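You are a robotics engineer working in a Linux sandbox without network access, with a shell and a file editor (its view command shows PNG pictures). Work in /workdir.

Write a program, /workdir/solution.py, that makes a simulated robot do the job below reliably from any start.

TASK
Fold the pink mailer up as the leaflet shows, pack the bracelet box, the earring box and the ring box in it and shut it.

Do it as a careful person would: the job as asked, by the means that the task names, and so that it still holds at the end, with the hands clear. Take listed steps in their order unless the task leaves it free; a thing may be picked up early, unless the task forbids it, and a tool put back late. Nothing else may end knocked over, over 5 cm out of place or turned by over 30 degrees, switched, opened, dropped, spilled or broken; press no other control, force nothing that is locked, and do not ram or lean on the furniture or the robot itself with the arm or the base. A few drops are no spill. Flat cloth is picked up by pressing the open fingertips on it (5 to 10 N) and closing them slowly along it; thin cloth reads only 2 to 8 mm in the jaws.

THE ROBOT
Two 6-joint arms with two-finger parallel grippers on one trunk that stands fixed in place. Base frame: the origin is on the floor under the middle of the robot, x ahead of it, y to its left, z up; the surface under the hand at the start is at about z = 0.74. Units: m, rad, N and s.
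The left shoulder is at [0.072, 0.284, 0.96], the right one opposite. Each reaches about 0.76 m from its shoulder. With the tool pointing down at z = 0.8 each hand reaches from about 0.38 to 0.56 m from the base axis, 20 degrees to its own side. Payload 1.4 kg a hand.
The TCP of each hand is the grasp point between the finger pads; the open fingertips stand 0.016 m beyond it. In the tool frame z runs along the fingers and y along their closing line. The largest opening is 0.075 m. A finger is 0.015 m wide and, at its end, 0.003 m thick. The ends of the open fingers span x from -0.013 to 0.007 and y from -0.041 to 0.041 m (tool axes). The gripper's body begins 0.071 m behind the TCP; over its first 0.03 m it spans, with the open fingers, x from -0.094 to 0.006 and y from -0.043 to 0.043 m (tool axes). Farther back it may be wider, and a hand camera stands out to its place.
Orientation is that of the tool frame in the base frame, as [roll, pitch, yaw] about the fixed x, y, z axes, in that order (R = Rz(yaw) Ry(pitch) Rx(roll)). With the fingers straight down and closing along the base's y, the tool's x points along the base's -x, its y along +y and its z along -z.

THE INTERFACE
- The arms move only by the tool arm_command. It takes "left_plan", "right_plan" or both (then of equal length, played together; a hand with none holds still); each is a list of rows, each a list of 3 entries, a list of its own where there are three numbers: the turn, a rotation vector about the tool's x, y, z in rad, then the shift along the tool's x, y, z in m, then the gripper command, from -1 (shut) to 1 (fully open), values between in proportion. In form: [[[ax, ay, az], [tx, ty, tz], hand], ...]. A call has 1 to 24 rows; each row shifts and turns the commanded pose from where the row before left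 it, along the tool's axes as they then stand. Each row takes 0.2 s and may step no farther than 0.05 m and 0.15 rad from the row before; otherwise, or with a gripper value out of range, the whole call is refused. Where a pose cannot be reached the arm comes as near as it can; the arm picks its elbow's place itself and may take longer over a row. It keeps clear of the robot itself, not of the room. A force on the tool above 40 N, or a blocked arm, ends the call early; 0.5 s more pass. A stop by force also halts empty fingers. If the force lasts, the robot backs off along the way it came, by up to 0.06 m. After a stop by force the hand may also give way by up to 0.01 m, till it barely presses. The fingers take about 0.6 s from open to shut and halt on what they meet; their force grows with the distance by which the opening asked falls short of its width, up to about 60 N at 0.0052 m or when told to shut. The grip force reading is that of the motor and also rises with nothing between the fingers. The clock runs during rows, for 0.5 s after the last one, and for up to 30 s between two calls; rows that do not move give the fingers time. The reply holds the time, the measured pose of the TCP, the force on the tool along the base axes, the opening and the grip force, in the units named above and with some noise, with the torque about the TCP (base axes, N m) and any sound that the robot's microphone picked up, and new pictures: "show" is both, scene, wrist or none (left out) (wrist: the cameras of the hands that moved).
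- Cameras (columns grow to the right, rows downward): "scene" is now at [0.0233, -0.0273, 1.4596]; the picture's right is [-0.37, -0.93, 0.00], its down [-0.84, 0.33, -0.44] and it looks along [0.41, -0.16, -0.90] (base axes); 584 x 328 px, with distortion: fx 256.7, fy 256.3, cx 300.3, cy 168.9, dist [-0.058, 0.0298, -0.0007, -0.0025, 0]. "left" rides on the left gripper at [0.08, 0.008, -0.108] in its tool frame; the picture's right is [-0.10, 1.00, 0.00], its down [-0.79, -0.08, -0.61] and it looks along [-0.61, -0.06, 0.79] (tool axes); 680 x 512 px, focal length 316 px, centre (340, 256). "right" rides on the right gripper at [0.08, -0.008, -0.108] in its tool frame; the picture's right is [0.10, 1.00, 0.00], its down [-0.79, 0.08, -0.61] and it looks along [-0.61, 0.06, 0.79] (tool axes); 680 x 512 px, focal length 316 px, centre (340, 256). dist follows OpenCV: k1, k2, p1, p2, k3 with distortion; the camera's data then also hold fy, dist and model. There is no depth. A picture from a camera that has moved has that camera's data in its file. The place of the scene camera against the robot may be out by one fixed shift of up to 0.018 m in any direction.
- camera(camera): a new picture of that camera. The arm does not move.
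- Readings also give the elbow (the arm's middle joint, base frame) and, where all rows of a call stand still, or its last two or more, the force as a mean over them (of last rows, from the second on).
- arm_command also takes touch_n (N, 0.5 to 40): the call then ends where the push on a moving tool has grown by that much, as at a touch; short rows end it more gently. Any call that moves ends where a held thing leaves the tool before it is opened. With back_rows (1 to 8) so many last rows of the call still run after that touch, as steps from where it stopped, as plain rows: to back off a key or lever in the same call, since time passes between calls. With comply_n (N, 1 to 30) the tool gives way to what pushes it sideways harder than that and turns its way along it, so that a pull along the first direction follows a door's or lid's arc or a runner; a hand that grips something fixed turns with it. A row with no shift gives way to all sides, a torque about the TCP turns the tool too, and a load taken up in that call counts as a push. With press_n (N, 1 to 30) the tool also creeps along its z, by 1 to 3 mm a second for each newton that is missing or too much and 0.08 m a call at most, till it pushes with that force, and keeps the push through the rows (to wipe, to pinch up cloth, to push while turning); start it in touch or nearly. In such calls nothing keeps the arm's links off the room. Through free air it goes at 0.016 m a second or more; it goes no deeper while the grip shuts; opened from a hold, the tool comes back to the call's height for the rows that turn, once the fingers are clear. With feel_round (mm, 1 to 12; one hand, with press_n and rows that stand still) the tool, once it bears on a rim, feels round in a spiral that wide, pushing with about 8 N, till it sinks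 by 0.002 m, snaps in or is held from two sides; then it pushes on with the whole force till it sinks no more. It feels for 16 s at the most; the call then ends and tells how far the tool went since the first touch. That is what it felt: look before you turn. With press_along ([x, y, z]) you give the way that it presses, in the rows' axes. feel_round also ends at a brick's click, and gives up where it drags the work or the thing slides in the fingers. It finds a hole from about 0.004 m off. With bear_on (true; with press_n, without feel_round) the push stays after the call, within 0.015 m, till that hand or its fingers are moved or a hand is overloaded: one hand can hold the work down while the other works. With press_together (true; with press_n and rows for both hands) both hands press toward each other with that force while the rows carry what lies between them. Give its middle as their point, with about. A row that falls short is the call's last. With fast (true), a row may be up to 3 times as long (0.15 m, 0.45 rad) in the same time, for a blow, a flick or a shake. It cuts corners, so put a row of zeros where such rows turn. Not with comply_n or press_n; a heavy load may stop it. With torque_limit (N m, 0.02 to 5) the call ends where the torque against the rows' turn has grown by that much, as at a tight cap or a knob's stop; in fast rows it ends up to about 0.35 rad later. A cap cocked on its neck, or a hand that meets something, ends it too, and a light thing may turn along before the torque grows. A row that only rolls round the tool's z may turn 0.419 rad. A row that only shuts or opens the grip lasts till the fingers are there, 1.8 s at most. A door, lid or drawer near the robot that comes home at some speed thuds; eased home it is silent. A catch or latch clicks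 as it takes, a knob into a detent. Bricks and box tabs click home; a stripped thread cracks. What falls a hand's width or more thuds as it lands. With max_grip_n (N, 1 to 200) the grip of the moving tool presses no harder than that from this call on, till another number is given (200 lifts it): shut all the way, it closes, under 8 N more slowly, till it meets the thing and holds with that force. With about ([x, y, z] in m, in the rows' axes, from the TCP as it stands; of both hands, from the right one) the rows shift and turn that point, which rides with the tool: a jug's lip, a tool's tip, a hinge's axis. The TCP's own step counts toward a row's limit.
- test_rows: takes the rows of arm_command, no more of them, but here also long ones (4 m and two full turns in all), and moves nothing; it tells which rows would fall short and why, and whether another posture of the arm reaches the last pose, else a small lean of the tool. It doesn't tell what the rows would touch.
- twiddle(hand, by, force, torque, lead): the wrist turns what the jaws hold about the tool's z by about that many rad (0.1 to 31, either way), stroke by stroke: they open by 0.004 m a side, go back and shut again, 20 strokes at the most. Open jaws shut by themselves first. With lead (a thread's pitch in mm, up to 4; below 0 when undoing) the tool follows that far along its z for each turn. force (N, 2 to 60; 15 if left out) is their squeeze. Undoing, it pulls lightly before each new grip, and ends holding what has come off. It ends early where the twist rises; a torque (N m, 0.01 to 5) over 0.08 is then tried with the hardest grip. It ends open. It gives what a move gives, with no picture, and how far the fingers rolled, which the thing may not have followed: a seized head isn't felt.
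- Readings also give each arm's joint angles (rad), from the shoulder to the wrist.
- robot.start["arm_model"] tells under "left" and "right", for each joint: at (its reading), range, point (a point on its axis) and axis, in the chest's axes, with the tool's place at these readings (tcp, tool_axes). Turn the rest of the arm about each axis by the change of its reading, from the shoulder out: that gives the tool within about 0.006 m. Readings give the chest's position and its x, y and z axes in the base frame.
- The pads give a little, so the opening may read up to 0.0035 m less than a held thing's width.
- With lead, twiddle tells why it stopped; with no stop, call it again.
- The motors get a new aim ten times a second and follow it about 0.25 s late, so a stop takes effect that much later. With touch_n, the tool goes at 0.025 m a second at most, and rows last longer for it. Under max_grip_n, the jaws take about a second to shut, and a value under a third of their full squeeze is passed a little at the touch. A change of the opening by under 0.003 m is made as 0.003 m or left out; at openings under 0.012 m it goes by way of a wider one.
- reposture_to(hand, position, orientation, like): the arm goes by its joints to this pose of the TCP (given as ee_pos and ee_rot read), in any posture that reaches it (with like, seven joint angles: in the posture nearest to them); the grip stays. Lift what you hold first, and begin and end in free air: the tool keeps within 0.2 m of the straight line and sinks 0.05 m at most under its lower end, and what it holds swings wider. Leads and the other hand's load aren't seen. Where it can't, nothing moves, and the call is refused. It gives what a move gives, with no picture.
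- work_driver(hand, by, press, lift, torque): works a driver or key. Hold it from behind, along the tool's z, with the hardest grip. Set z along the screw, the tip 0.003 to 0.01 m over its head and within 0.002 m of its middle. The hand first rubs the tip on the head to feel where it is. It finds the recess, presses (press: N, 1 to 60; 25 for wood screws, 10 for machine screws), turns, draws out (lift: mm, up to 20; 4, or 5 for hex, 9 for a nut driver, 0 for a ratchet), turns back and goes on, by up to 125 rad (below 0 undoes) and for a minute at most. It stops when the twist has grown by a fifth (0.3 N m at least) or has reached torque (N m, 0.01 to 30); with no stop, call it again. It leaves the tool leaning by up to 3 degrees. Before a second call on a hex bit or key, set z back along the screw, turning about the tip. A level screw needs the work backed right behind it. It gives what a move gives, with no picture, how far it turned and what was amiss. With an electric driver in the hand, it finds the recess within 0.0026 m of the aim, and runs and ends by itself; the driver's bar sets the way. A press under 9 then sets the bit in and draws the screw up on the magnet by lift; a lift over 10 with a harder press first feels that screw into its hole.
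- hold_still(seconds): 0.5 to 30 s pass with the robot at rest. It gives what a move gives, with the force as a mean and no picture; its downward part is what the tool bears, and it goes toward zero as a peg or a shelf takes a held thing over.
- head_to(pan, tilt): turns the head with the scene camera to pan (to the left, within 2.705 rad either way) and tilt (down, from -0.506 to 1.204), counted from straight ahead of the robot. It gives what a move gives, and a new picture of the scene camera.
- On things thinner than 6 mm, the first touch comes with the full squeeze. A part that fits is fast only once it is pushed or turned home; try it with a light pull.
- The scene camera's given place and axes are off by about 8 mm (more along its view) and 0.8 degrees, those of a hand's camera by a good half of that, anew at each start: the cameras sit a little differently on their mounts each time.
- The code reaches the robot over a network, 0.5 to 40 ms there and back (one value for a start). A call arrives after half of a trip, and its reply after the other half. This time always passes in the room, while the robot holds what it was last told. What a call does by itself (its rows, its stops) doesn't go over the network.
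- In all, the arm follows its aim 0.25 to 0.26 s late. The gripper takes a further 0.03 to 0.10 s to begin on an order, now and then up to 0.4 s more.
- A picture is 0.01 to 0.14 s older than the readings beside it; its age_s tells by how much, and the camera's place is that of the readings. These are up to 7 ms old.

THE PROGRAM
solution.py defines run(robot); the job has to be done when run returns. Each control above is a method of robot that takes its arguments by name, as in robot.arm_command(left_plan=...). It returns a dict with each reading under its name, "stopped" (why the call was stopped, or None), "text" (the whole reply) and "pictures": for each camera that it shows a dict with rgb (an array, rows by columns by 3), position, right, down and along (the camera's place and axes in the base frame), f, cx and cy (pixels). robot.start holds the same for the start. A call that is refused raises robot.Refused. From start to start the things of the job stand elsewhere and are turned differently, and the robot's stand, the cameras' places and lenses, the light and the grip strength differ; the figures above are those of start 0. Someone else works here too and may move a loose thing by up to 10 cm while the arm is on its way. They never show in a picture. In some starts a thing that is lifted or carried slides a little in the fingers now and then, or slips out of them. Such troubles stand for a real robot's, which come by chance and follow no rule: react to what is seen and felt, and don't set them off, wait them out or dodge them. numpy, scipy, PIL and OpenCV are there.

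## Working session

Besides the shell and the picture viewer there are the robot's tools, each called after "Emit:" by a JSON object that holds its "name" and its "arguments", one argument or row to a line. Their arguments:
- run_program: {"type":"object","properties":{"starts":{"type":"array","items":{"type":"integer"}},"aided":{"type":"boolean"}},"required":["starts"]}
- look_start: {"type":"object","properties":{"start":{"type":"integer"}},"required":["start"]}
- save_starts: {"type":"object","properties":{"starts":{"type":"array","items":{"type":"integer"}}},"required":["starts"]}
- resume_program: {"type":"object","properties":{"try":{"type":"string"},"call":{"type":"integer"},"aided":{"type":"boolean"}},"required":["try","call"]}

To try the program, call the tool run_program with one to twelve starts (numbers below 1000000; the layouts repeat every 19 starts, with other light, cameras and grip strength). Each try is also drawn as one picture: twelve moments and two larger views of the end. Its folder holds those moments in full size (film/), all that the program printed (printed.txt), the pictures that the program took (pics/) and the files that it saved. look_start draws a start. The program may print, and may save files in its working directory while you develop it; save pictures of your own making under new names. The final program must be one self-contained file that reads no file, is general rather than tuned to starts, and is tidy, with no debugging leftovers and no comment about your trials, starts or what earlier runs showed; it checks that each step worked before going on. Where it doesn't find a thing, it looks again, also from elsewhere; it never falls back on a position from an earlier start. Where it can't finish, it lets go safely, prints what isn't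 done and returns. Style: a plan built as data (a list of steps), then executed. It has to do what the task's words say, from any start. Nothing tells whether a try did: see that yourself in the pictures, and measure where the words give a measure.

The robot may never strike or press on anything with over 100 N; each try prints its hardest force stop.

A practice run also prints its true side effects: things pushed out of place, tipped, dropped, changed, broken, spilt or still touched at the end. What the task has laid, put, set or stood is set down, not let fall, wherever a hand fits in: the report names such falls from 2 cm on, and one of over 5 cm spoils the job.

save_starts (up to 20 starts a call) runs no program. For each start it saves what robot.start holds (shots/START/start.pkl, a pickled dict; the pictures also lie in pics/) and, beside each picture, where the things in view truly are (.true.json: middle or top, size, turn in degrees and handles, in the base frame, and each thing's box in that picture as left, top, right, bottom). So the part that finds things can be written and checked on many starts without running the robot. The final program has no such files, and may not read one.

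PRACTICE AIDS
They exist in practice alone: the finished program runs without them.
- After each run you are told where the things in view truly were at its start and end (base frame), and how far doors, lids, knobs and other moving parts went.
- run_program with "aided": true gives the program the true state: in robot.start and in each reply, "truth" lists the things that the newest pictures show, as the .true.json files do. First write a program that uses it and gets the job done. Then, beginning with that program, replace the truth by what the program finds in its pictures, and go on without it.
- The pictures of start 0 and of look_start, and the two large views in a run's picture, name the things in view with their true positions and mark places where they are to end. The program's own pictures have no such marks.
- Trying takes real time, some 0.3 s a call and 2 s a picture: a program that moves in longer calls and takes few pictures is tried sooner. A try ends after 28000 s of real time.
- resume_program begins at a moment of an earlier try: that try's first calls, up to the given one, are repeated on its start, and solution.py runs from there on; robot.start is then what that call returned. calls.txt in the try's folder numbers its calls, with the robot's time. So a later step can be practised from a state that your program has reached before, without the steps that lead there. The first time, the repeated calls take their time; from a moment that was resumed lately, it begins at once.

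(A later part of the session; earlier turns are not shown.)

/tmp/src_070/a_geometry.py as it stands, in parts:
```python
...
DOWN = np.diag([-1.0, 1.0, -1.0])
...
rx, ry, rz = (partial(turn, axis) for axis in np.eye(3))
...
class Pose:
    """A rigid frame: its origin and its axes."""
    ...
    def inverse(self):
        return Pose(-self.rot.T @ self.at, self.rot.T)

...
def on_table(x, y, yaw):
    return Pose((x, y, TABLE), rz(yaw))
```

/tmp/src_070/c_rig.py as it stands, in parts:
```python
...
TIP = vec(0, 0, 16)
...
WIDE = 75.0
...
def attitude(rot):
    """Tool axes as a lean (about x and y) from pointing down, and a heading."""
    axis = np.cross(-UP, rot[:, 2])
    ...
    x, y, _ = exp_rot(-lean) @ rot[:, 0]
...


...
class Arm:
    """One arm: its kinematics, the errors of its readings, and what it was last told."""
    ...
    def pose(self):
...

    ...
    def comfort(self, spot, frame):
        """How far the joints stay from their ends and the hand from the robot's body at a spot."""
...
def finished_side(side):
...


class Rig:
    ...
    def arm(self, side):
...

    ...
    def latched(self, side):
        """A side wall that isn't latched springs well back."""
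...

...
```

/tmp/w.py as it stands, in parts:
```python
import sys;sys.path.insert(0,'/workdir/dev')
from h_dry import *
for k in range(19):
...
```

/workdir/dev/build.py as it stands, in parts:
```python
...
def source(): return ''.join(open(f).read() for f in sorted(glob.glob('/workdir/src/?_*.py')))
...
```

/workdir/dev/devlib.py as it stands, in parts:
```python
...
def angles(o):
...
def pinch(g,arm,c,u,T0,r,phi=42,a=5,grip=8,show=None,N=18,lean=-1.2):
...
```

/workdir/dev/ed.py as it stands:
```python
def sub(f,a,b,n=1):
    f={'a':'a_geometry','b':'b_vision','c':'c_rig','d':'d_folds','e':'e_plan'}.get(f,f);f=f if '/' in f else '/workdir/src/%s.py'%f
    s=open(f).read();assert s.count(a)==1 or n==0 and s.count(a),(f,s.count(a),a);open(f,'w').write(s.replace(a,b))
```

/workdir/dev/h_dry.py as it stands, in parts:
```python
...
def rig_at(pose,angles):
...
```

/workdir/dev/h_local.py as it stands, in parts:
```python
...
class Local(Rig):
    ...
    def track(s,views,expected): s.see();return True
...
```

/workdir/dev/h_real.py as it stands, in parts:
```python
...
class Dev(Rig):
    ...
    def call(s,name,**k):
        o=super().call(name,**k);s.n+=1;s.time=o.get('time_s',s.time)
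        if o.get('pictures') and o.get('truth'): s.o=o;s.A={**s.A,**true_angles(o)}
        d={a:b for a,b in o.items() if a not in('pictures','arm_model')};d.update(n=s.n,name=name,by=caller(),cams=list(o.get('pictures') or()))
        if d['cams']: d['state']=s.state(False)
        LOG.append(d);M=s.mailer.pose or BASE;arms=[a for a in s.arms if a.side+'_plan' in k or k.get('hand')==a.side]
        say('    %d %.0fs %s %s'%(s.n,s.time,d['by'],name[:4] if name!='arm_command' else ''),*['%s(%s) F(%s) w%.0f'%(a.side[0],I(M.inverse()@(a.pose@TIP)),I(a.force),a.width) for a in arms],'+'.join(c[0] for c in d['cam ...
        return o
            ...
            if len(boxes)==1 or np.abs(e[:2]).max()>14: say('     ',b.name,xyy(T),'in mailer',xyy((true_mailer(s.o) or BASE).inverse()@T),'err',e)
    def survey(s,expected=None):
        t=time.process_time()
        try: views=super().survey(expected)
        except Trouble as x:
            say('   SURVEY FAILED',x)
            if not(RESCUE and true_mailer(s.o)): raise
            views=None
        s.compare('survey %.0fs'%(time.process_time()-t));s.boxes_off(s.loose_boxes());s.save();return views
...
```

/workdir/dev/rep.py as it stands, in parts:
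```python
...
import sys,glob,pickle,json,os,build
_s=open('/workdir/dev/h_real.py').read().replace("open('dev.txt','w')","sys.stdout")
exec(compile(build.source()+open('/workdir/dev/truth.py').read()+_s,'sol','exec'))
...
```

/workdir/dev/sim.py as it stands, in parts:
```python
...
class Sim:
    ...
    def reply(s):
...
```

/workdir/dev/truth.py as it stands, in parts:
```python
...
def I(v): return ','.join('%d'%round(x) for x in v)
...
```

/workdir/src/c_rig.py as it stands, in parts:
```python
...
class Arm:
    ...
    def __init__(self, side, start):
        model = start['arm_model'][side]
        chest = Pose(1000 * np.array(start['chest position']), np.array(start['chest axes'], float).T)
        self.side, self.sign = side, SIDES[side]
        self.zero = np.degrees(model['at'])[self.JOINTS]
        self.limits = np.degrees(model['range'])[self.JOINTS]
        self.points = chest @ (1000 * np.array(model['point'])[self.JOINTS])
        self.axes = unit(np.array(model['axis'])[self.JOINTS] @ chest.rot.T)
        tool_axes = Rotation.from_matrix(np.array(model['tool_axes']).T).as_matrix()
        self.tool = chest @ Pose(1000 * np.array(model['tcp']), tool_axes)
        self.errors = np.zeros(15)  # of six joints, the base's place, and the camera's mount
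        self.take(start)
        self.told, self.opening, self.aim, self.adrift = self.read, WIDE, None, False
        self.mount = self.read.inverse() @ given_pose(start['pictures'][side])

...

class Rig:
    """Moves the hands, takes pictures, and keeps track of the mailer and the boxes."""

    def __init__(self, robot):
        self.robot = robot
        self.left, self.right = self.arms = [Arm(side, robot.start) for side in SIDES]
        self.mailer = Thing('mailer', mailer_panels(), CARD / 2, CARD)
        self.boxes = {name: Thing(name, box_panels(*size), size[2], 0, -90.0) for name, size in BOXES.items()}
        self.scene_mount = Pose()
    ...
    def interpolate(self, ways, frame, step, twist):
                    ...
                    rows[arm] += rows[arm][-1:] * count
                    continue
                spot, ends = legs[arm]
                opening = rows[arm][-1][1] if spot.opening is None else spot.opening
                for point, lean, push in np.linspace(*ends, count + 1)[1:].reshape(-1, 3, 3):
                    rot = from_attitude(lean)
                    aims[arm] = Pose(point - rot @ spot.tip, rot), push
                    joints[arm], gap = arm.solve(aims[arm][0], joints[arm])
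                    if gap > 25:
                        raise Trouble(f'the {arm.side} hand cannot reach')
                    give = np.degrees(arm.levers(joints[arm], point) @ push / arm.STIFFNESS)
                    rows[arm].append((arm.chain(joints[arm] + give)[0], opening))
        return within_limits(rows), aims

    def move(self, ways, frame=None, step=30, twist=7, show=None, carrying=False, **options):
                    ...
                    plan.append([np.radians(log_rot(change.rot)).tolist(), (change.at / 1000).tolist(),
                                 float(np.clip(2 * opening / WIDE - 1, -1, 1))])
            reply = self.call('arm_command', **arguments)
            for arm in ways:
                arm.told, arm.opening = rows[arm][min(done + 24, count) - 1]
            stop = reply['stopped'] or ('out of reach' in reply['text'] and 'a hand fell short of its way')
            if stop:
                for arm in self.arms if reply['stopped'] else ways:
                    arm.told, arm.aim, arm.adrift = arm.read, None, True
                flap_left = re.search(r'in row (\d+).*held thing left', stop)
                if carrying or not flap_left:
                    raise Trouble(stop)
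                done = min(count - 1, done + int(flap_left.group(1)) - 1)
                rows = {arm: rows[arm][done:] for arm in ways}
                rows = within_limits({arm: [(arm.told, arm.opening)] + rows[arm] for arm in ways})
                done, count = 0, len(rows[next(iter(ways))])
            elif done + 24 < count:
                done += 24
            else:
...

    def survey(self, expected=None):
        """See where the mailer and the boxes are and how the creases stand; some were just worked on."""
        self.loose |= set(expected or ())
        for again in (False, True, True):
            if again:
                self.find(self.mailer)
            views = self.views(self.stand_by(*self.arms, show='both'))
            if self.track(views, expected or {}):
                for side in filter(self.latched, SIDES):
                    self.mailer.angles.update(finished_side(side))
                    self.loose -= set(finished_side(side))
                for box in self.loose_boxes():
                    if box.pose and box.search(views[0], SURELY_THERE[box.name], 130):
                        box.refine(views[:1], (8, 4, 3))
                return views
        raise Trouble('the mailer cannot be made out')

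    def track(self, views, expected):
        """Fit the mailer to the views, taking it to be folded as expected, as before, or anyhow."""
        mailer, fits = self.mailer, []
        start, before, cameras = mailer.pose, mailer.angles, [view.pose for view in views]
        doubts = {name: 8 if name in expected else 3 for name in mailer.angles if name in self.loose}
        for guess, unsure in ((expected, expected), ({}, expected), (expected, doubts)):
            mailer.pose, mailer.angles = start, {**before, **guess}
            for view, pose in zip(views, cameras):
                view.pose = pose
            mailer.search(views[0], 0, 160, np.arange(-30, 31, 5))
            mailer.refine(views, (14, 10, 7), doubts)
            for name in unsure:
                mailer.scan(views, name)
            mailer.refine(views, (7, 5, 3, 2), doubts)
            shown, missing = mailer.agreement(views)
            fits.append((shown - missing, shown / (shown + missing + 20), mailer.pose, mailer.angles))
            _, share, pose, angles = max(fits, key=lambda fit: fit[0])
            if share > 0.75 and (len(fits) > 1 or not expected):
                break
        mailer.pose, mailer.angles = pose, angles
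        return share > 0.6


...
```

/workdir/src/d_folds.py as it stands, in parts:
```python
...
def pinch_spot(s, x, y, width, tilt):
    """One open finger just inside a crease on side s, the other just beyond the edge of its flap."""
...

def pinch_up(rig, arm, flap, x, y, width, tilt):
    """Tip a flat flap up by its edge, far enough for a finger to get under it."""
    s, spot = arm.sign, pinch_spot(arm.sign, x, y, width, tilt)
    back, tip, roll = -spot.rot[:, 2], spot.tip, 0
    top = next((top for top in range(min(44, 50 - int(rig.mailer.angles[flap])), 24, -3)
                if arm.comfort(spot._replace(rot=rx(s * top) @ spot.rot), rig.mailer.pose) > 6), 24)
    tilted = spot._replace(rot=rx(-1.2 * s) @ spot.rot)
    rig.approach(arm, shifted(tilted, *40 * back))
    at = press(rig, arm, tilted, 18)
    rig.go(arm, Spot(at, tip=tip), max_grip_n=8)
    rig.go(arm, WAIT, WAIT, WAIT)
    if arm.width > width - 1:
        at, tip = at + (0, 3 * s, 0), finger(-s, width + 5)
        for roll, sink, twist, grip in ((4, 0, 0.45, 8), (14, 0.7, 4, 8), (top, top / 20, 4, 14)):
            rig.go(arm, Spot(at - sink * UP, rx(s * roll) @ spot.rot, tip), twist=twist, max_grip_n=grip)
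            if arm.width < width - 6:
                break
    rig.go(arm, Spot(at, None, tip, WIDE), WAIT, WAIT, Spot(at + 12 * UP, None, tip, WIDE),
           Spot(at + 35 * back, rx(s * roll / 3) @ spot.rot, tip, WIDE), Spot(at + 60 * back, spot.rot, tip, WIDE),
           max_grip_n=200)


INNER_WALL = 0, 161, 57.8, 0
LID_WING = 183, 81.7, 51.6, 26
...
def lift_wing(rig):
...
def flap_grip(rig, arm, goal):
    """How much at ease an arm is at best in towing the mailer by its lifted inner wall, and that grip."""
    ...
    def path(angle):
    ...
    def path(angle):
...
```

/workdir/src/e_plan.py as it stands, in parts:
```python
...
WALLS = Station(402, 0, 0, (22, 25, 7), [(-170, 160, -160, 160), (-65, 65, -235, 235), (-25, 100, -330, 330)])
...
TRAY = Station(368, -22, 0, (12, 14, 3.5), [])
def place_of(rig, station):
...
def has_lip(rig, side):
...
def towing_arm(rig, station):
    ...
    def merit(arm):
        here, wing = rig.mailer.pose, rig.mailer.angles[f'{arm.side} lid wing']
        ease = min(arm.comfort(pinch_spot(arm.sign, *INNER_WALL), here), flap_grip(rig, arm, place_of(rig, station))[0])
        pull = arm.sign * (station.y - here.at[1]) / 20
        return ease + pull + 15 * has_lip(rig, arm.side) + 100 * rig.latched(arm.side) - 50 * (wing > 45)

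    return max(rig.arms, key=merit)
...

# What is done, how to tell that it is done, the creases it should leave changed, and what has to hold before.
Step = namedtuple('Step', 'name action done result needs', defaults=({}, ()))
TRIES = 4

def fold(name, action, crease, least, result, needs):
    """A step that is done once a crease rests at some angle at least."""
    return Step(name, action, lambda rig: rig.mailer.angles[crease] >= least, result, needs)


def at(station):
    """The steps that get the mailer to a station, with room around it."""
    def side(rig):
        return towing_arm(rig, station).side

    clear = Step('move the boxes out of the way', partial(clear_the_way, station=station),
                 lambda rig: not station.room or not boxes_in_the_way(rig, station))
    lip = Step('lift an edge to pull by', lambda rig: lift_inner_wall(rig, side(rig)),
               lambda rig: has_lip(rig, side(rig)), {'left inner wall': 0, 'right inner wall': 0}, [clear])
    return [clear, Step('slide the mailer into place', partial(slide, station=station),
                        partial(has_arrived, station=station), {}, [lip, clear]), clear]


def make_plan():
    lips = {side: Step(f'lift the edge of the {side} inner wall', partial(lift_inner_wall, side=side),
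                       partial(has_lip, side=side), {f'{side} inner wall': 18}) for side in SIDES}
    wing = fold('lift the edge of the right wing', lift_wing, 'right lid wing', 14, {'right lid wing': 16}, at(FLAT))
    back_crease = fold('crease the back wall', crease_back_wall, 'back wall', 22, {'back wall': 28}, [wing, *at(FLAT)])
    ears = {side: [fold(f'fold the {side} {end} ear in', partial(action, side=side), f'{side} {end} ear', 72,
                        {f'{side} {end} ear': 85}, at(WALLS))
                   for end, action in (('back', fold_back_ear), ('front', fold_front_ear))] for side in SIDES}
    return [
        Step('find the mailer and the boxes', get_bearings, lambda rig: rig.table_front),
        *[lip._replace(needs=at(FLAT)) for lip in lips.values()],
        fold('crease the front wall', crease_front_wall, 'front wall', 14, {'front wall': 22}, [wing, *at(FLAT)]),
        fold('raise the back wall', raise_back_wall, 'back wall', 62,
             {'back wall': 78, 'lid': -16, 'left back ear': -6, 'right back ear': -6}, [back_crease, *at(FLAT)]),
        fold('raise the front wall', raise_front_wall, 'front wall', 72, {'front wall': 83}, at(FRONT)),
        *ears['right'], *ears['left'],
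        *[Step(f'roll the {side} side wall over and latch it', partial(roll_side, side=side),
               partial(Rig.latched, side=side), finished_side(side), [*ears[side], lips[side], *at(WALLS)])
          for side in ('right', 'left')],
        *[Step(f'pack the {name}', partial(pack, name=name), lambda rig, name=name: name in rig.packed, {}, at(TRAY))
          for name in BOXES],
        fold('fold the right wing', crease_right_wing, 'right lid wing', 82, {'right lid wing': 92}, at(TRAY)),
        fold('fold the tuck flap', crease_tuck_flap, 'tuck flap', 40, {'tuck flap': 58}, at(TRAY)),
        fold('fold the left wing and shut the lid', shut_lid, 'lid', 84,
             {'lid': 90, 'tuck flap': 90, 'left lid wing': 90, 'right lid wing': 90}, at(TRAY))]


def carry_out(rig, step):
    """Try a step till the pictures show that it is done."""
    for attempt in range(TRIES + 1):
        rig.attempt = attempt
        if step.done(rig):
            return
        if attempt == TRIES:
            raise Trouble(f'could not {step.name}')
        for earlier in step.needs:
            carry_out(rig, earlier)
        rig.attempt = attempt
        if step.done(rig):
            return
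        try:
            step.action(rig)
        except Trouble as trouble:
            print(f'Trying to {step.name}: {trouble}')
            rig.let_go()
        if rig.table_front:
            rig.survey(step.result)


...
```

```bash
cd /workdir/dev && cat > /tmp/e.py <<'EOF'
import sys;sys.path.insert(0,'/workdir/dev')
from ed import sub
sub('c',"""    def survey(self, expected=None):
        \"\"\"See where the mailer and the boxes are and how the creases stand; some were just worked on.\"\"\"
        self.loose |= set(expected or ())
""","""    def survey(self, outcomes=()):
        \"\"\"See where the mailer and the boxes are and how the creases stand, given some likely outcomes of a step.\"\"\"
        self.loose.update(*outcomes)
""")
sub('c',"if self.track(views, expected or {}):","if self.track(views, outcomes):")
sub('c',"""    def track(self, views, expected):
        \"\"\"Fit the mailer to the views, taking it to be folded as expected, as before, or anyhow.\"\"\"""",
"""    def track(self, views, outcomes):
        \"\"\"Fit the mailer to the views, taking it to be folded as in one of the outcomes, as before, or anyhow.\"\"\"""")
sub('c',"""        doubts = {name: 8 if name in expected else 3 for name in mailer.angles if name in self.loose}
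        for guess, unsure in ((expected, expected), ({}, expected), (expected, doubts)):
""","""        worked, guesses = [name for name in before if any(name in outcome for outcome in outcomes)], [*outcomes, {}]
        doubts = {name: 8 if name in worked else 3 for name in before if name in self.loose}
        for guess, unsure in (*product(guesses, [worked]), (guesses[0], doubts)):
""")
sub('c',"if share > 0.75 and (len(fits) > 1 or not expected):","if share > 0.75 and len(fits) >= len(guesses):")
sub('c',"""                    if gap > 25:
""","""                    if gap > 25:
                        arm.shortfalls += 1
""")
sub('c',"""                    arm.told, arm.aim, arm.adrift = arm.read, None, True
""","""                    arm.told, arm.aim, arm.adrift = arm.read, None, True
                    arm.shortfalls += not reply['stopped']
""")
sub('c',"self.told, self.opening, self.aim, self.adrift = self.read, WIDE, None, False","self.told, self.opening, self.aim, self.adrift, self.shortfalls = self.read, WIDE, None, False, 0")
sub('d',"50 - int(rig.mailer.angles[flap])), 24, -3)\n                if arm.comfort(spot._replace(rot=rx(s * top) @ spot.rot), rig.mailer.pose) > 6), 24)",
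 "max(24, 50 - int(rig.mailer.angles[flap]))), 17, -3)\n                if arm.comfort(spot._replace(rot=rx(s * top) @ spot.rot), rig.mailer.pose) > 6), 17)")
sub('e',"""        here, wing = rig.mailer.pose, rig.mailer.angles[f'{arm.side} lid wing']
        ease = min(arm.comfort(pinch_spot(arm.sign, *INNER_WALL), here), flap_grip(rig, arm, place_of(rig, station))[0])
        pull = arm.sign * (station.y - here.at[1]) / 20
        return ease + pull + 15 * has_lip(rig, arm.side) + 100 * rig.latched(arm.side) - 50 * (wing > 45)
""","""        here, side, pinch = rig.mailer.pose, arm.side, pinch_spot(arm.sign, *INNER_WALL)
        ease = flap_grip(rig, arm, place_of(rig, station))[0]
        if not has_lip(rig, side):
            ease = min(ease, *(arm.comfort(pinch._replace(rot=rx(arm.sign * roll) @ DOWN), here) for roll in (0, 24)))
        pull = arm.sign * (station.y - here.at[1]) / 50
        return (min(ease, 3 * ease) + pull + 25 * has_lip(rig, side) + 200 * rig.latched(side) - 20 * arm.shortfalls
                - 100 * (rig.mailer.angles[f'{side} lid wing'] > 45))
""")
sub('e',"""# What is done, how to tell that it is done, the creases it should leave changed, and what has to hold before.
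Step = namedtuple('Step', 'name action done result needs', defaults=({}, ()))""","""# What is done, how to tell that it is done, how it is likely to leave the creases, and what has to hold before.
Step = namedtuple('Step', 'name action done outcomes needs', defaults=((), ()))""")
sub('e',"lambda rig: rig.mailer.angles[crease] >= least, result, needs)","lambda rig: rig.mailer.angles[crease] >= least, [outcome], needs)")
sub('e',"def fold(name, action, crease, least, result, needs):","def fold(name, action, crease, least, outcome, needs):")
sub('e',"{'left inner wall': 0, 'right inner wall': 0}, [clear])","[{'left inner wall': 0, 'right inner wall': 0}], [clear])")
sub('e',"partial(has_arrived, station=station), {}, [lip, clear])","partial(has_arrived, station=station), [], [lip, clear])")
sub('e',"partial(has_lip, side=side), {f'{side} inner wall': 18})","partial(has_lip, side=side), [{f'{side} inner wall': 18}])")
sub('e',"partial(Rig.latched, side=side), finished_side(side), [*ears[side], lips[side], *at(WALLS)])\n          for side","partial(Rig.latched, side=side), [finished_side(side), sprung_side(side)],\n               [*ears[side], lips[side], *at(WALLS)]) for side")
sub('e',"name in rig.packed, {}, at(TRAY))","name in rig.packed, [], at(TRAY))")
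sub('e',"rig.survey(step.result)","rig.survey(step.outcomes)")
sub('c',"""class Rig:""","""def sprung_side(side):
    return {f'{side} outer wall': 52, f'{side} wall top': 37, f'{side} inner wall': 70}


class Rig:""")
sub('/workdir/dev/h_real.py',"def survey(s,expected=None):","def survey(s,expected=()):")
sub('/workdir/dev/h_real.py',"'%s(%s) F(%s) w%.0f'%(a.side[0],I(M.inverse()@(a.pose@TIP)),I(a.force),a.width)","'%s(%s) F(%s) w%.1f g%.0f'%(a.side[0],I(M.inverse()@(a.pose@TIP)),I(a.force),a.width,o[a.side+'_grip_force'])")
EOF
python3 /tmp/e.py && python3 /tmp/w.py | awk '{print $1,$NF}' | tr '\n' ' ' && ./h_dry.py -1 "[(365,-5,-5),(358,-10,-6)]" "wing" && ./h_local.py first=10 last=11 state="'ears'" layout=15 put="{'bracelet box':(445,-416,0),'earring box':(266,-380,90)}" verbose=1 2>&1 | grep -E "latch|roll_over|roll the|Tr|STOP|rror" | sed 's/[LR][bf]e=[0-9]* //g' | cut -c1-230
```

```text
0 left 1 left 2 left 3 left 4 right 5 left 6 right 7 right 8 left 9 left 10 left 11 left 12 left 13 right 14 left 15 right 16 right 17 left 18 right                         wing
     365,-5,-5 g66   0r2  99 @925
    358,-10,-6      16r3  99 @925
    roll_over r(25,-80,38) F(-3,-2,6) w35 Li=20 Lw=-15 Ri=96 Ro=86 Rt=46 Rw=15 b=89 f=82 lid=-8 Lbody~llw:2 Lm0~lbe:9 Lm1~lbe:8 Rm0~row:8 Rp0~riw:6 rbe~row:1 rfe~riw:5 rfe~row:2 rlw~rwt:1
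    roll_over r(28,-90,27) F(-2,-2,4) w8 Li=20 Lw=-15 Ri=124 Ro=91 Rt=55 Rw=15 b=89 f=83 lid=-8 Lbody~llw:1 Lm1~lbe:10 Rm0~row:16 Rm1~row:14 Rm2~row:8 Rp0~riw:19 Rp1~riw:13 Rp2~riw:9 rbe~riw:21 rbe~row:21 rfe~riw:16 rfe~row:17
    latch r(29,-89,24) F(-2,-2,6) w13 Li=20 Ri=121 Ro=90 Rt=53 Rw=15 b=87 f=82 Rm0~row:15 Rm1~row:13 Rm2~row:6 Rp0~riw:14 Rp1~riw:12 Rp2~riw:6 rbe~riw:11 rbe~row:12 rfe~riw:12 rfe~row:7
    latch r(28,-90,20) F(0,-1,20) w13 Li=20 Ri=113 Ro=90 Rt=62 Rw=15 b=80 f=82 Rbody~rwt:21 Rm0~row:4 Rm1~row:1 Rm2~row:2 Rp0~riw:4 rbe~riw:1 rbe~row:1 rfe~riw:2 rfe~row:2
    latch r(27,-90,18) F(1,0,23) w13 Li=20 Ri=103 Ro=90 Rt=73 Rw=15 b=79 f=82 Rbody~rwt:24 Rm1~row:2 Rm2~row:4 Rp0~riw:2 rbe~riw:1 rbe~row:0 rbe~rwt:3 rfe~row:0
    latch r(27,-92,17) F(2,-1,26) w10 Li=20 Ri=95 Ro=90 Rt=85 Rw=15 b=80 f=82 Rbody~rwt:27 Rm1~row:5 Rm2~row:9 Rp0~riw:3 Rp1~riw:3 Rp2~riw:3 rbe~riw:1 rbe~rwt:17 rfe~riw:0 rfe~row:1
    latch r(23,-92,19) F(2,0,-3) w10 Li=20 Ri=96 Ro=90 Rt=84 Rw=15 b=80 f=82 Rbody~rwt:27 Rm1~row:4 Rm2~row:3 Rp0~riw:0 Rp1~riw:3 Rp2~riw:3 rbe~riw:1 rbe~row:1 rbe~rwt:11 rfe~riw:1 rfe~row:1
    latch r(24,-103,122) F(1,2,-1) w75 Li=20 Ri=96 Ro=90 Rt=84 Rw=15 b=80 f=82 rbe~rwt:4 rfe~riw:1
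   3  44s roll the right side wall over and latch it: M398,-2,0 Li=20 Ri=96 Ro=90 Rt=84 Rw=15 b=80 f=82
    roll_over l(24,80,38) F(-3,2,6) w35 Li=97 Lo=87 Lt=45 Ri=96 Ro=90 Rt=84 Rw=15 b=81 f=82 Lm0~liw:7 Lp0~low:9 Rm0~base:19 Rp0~base:4 lbe~liw:7 lbe~low:2 lfe~low:1 rbe~rwt:3 rfe~riw:1 rfe~row:0
    roll_over l(27,90,27) F(-2,2,5) w9 Li=124 Lo=91 Lt=55 Ri=96 Ro=90 Rt=84 Rw=15 b=81 f=82 Lm0~liw:20 Lm1~liw:13 Lm2~liw:4 Lp0~low:8 Lp1~low:9 Lp2~low:9 Rm0~base:13 Rp0~base:2 lbe~liw:15 lbe~low:22 lfe~liw:12 lfe~low:18 rbe~rwt:2
    latch l(29,88,24) F(-2,2,5) w13 Li=121 Lo=90 Lt=53 Ri=96 Ro=90 Rt=84 Rw=15 b=81 f=82 Lm0~liw:4 Lp0~low:4 Lp1~low:1 Rm0~base:13 Rp0~base:2 lbe~liw:4 lbe~low:5 lfe~liw:3 lfe~low:4 rbe~rwt:2 rfe~riw:0 rfe~row:0
    latch l(28,88,20) F(0,0,20) w13 Li=112 Lo=90 Lt=63 Ri=96 Ro=90 Rt=84 Rw=15 b=81 f=82 Lbody~lwt:20 Lm0~liw:4 Lp0~low:2 Lp1~low:2 Lp2~low:3 Rm0~base:17 Rp0~base:4 lbe~liw:3 lbe~low:2 lfe~liw:2 lfe~low:1 rbe~rwt:2 rfe~riw:0 rfe~r
    latch l(27,89,18) F(2,-1,21) w13 Li=99 Lo=90 Lt=77 Ri=96 Ro=90 Rt=84 Rw=15 b=81 f=82 lid=2 Lbody~lwt:22 Lm0~liw:2 Lp1~low:1 Lp2~low:6 Rm0~base:19 Rp0~base:4 lbe~low:1 lfe~low:1 rbe~rwt:2 rfe~riw:0 rfe~row:0
    latch l(26,91,17) F(2,0,26) w10 Li=95 Lo=90 Lt=85 Ri=96 Ro=90 Rt=84 Rw=15 b=81 f=82 lid=2 Lbody~lwt:25 Lm0~liw:2 Lm1~liw:3 Lm2~liw:3 Lp1~low:3 Lp2~low:8 Rm0~base:19 Rp0~base:6 lbe~liw:1 lbe~low:1 lbe~lwt:4 lfe~liw:1 lfe~low:1 
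    latch l(23,92,17) F(5,-3,-8) w10 Li=96 Lo=90 Lt=84 Ri=96 Ro=90 Rt=84 Rw=15 b=81 f=82 lid=2 Lbody~lwt:25 Lm1~liw:3 Lm2~liw:4 Lp0~low:1 Lp1~low:3 Lp2~low:2 Rm0~base:19 Rp0~base:5 lbe~liw:2 lbe~low:1 lbe~lwt:4 lfe~liw:2 lfe~low:1
    latch l(24,103,122) F(1,-2,-1) w75 Li=96 Lo=90 Lt=84 Ri=96 Ro=90 Rt=84 Rw=15 b=81 f=82 lid=2 Rm0~base:14 Rp0~base:3 lbe~liw:1 lbe~low:0 lbe~lwt:1 lfe~liw:1 lfe~low:1 rbe~rwt:1 rfe~riw:0 rfe~row:0
  51  32s roll the left side wall over and latch it: M399,-1,0 Li=96 Lo=90 Lt=84 Rw=15 b=81 f=82 lid=2
```

```bash
cd /workdir/dev && cat > /tmp/w2.py <<'EOF'
import sys;sys.path.insert(0,'/workdir/dev')
from h_dry import *
print(build.source().split('\n')[924])
r=rig_at(on_table(365,-5,-5),{});a=r.right;sp=pinch_spot(-1,*LID_WING[:],)
for t in range(0,50,6):
    s=sp._replace(rot=rx(-t)@sp.rot);here=r.mailer.pose;q,g=a.solve(Pose(here@s.at-here.rot@s.rot@s.tip,here.rot@s.rot),a.joints);print(t,I(q),'%.1f'%g,'%.0f'%a.comfort(s,here))
old=Arm.solve
def solve(a,goal,j):
    q,g=old(a,goal,j);print('   ',I(r.mailer.pose.inverse()@goal.at),I(attitude(goal.rot)),I(q),'%.0f'%g);return q,g
Arm.solve=solve
lift_wing(r)
EOF
python3 /tmp/w2.py | awk 'NR<=10 || NR>38' | head -60
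```

```text
    rig.go(arm, Spot(at, None, tip, WIDE), WAIT, WAIT, Spot(at + 12 * UP, None, tip, WIDE),
0 22,49,87,20,102,25 0.0 68
6 24,51,82,26,107,25 0.0 62
12 26,53,76,32,113,25 0.0 56
18 28,57,70,38,118,26 0.0 50
24 30,61,62,46,124,26 0.0 42
30 32,66,52,54,129,28 0.0 34
36 33,74,39,65,133,29 0.0 23
42 35,87,14,81,138,31 2.0 5
48 36,85,20,79,142,31 11.8 -3
    150,-108,69 -2,-26,-5 24,84,2,88,103,29 66
```

```bash
cd /workdir/dev && python3 - <<'EOF'
from ed import sub
sub('d',"rig.mailer.pose) > 6), 17)","rig.mailer.pose) > 11), 17)")
sub('c',"""        for _ in range(40):
            book""","""        joints = np.clip(joints, *(self.limits + (10, -10)).T)
        for _ in range(40):
            book""")
EOF
./h_dry.py -1 "[(365,-5,-5),(358,-10,-6),(340,-5,-5),(322,-30,-11)]" "wing lipL lipR crease bcrease" && ./build.py aided
```

```text
                        wing          lipL          lipR        crease       bcrease
     365,-5,-5      19r3  99 @926      16l3  90 @926      13r3  66 @926      24r2  52 @1013      21r3  43 @1013
    358,-10,-6      16r3  99 @926      16l3  84 @926      15r3  55 @926      22r2  45 @1013      20r3  36 @1013
     340,-5,-5      13r3  99 @926      18l3  65 @926      16r3  41 @926      20r2  27 @1013      18r3  26 @1013
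   322,-30,-11      22r3  76 @926      17l3  56 @926      20r3  22 @926      12r2  11 @1013       8r2  14 @1013
```

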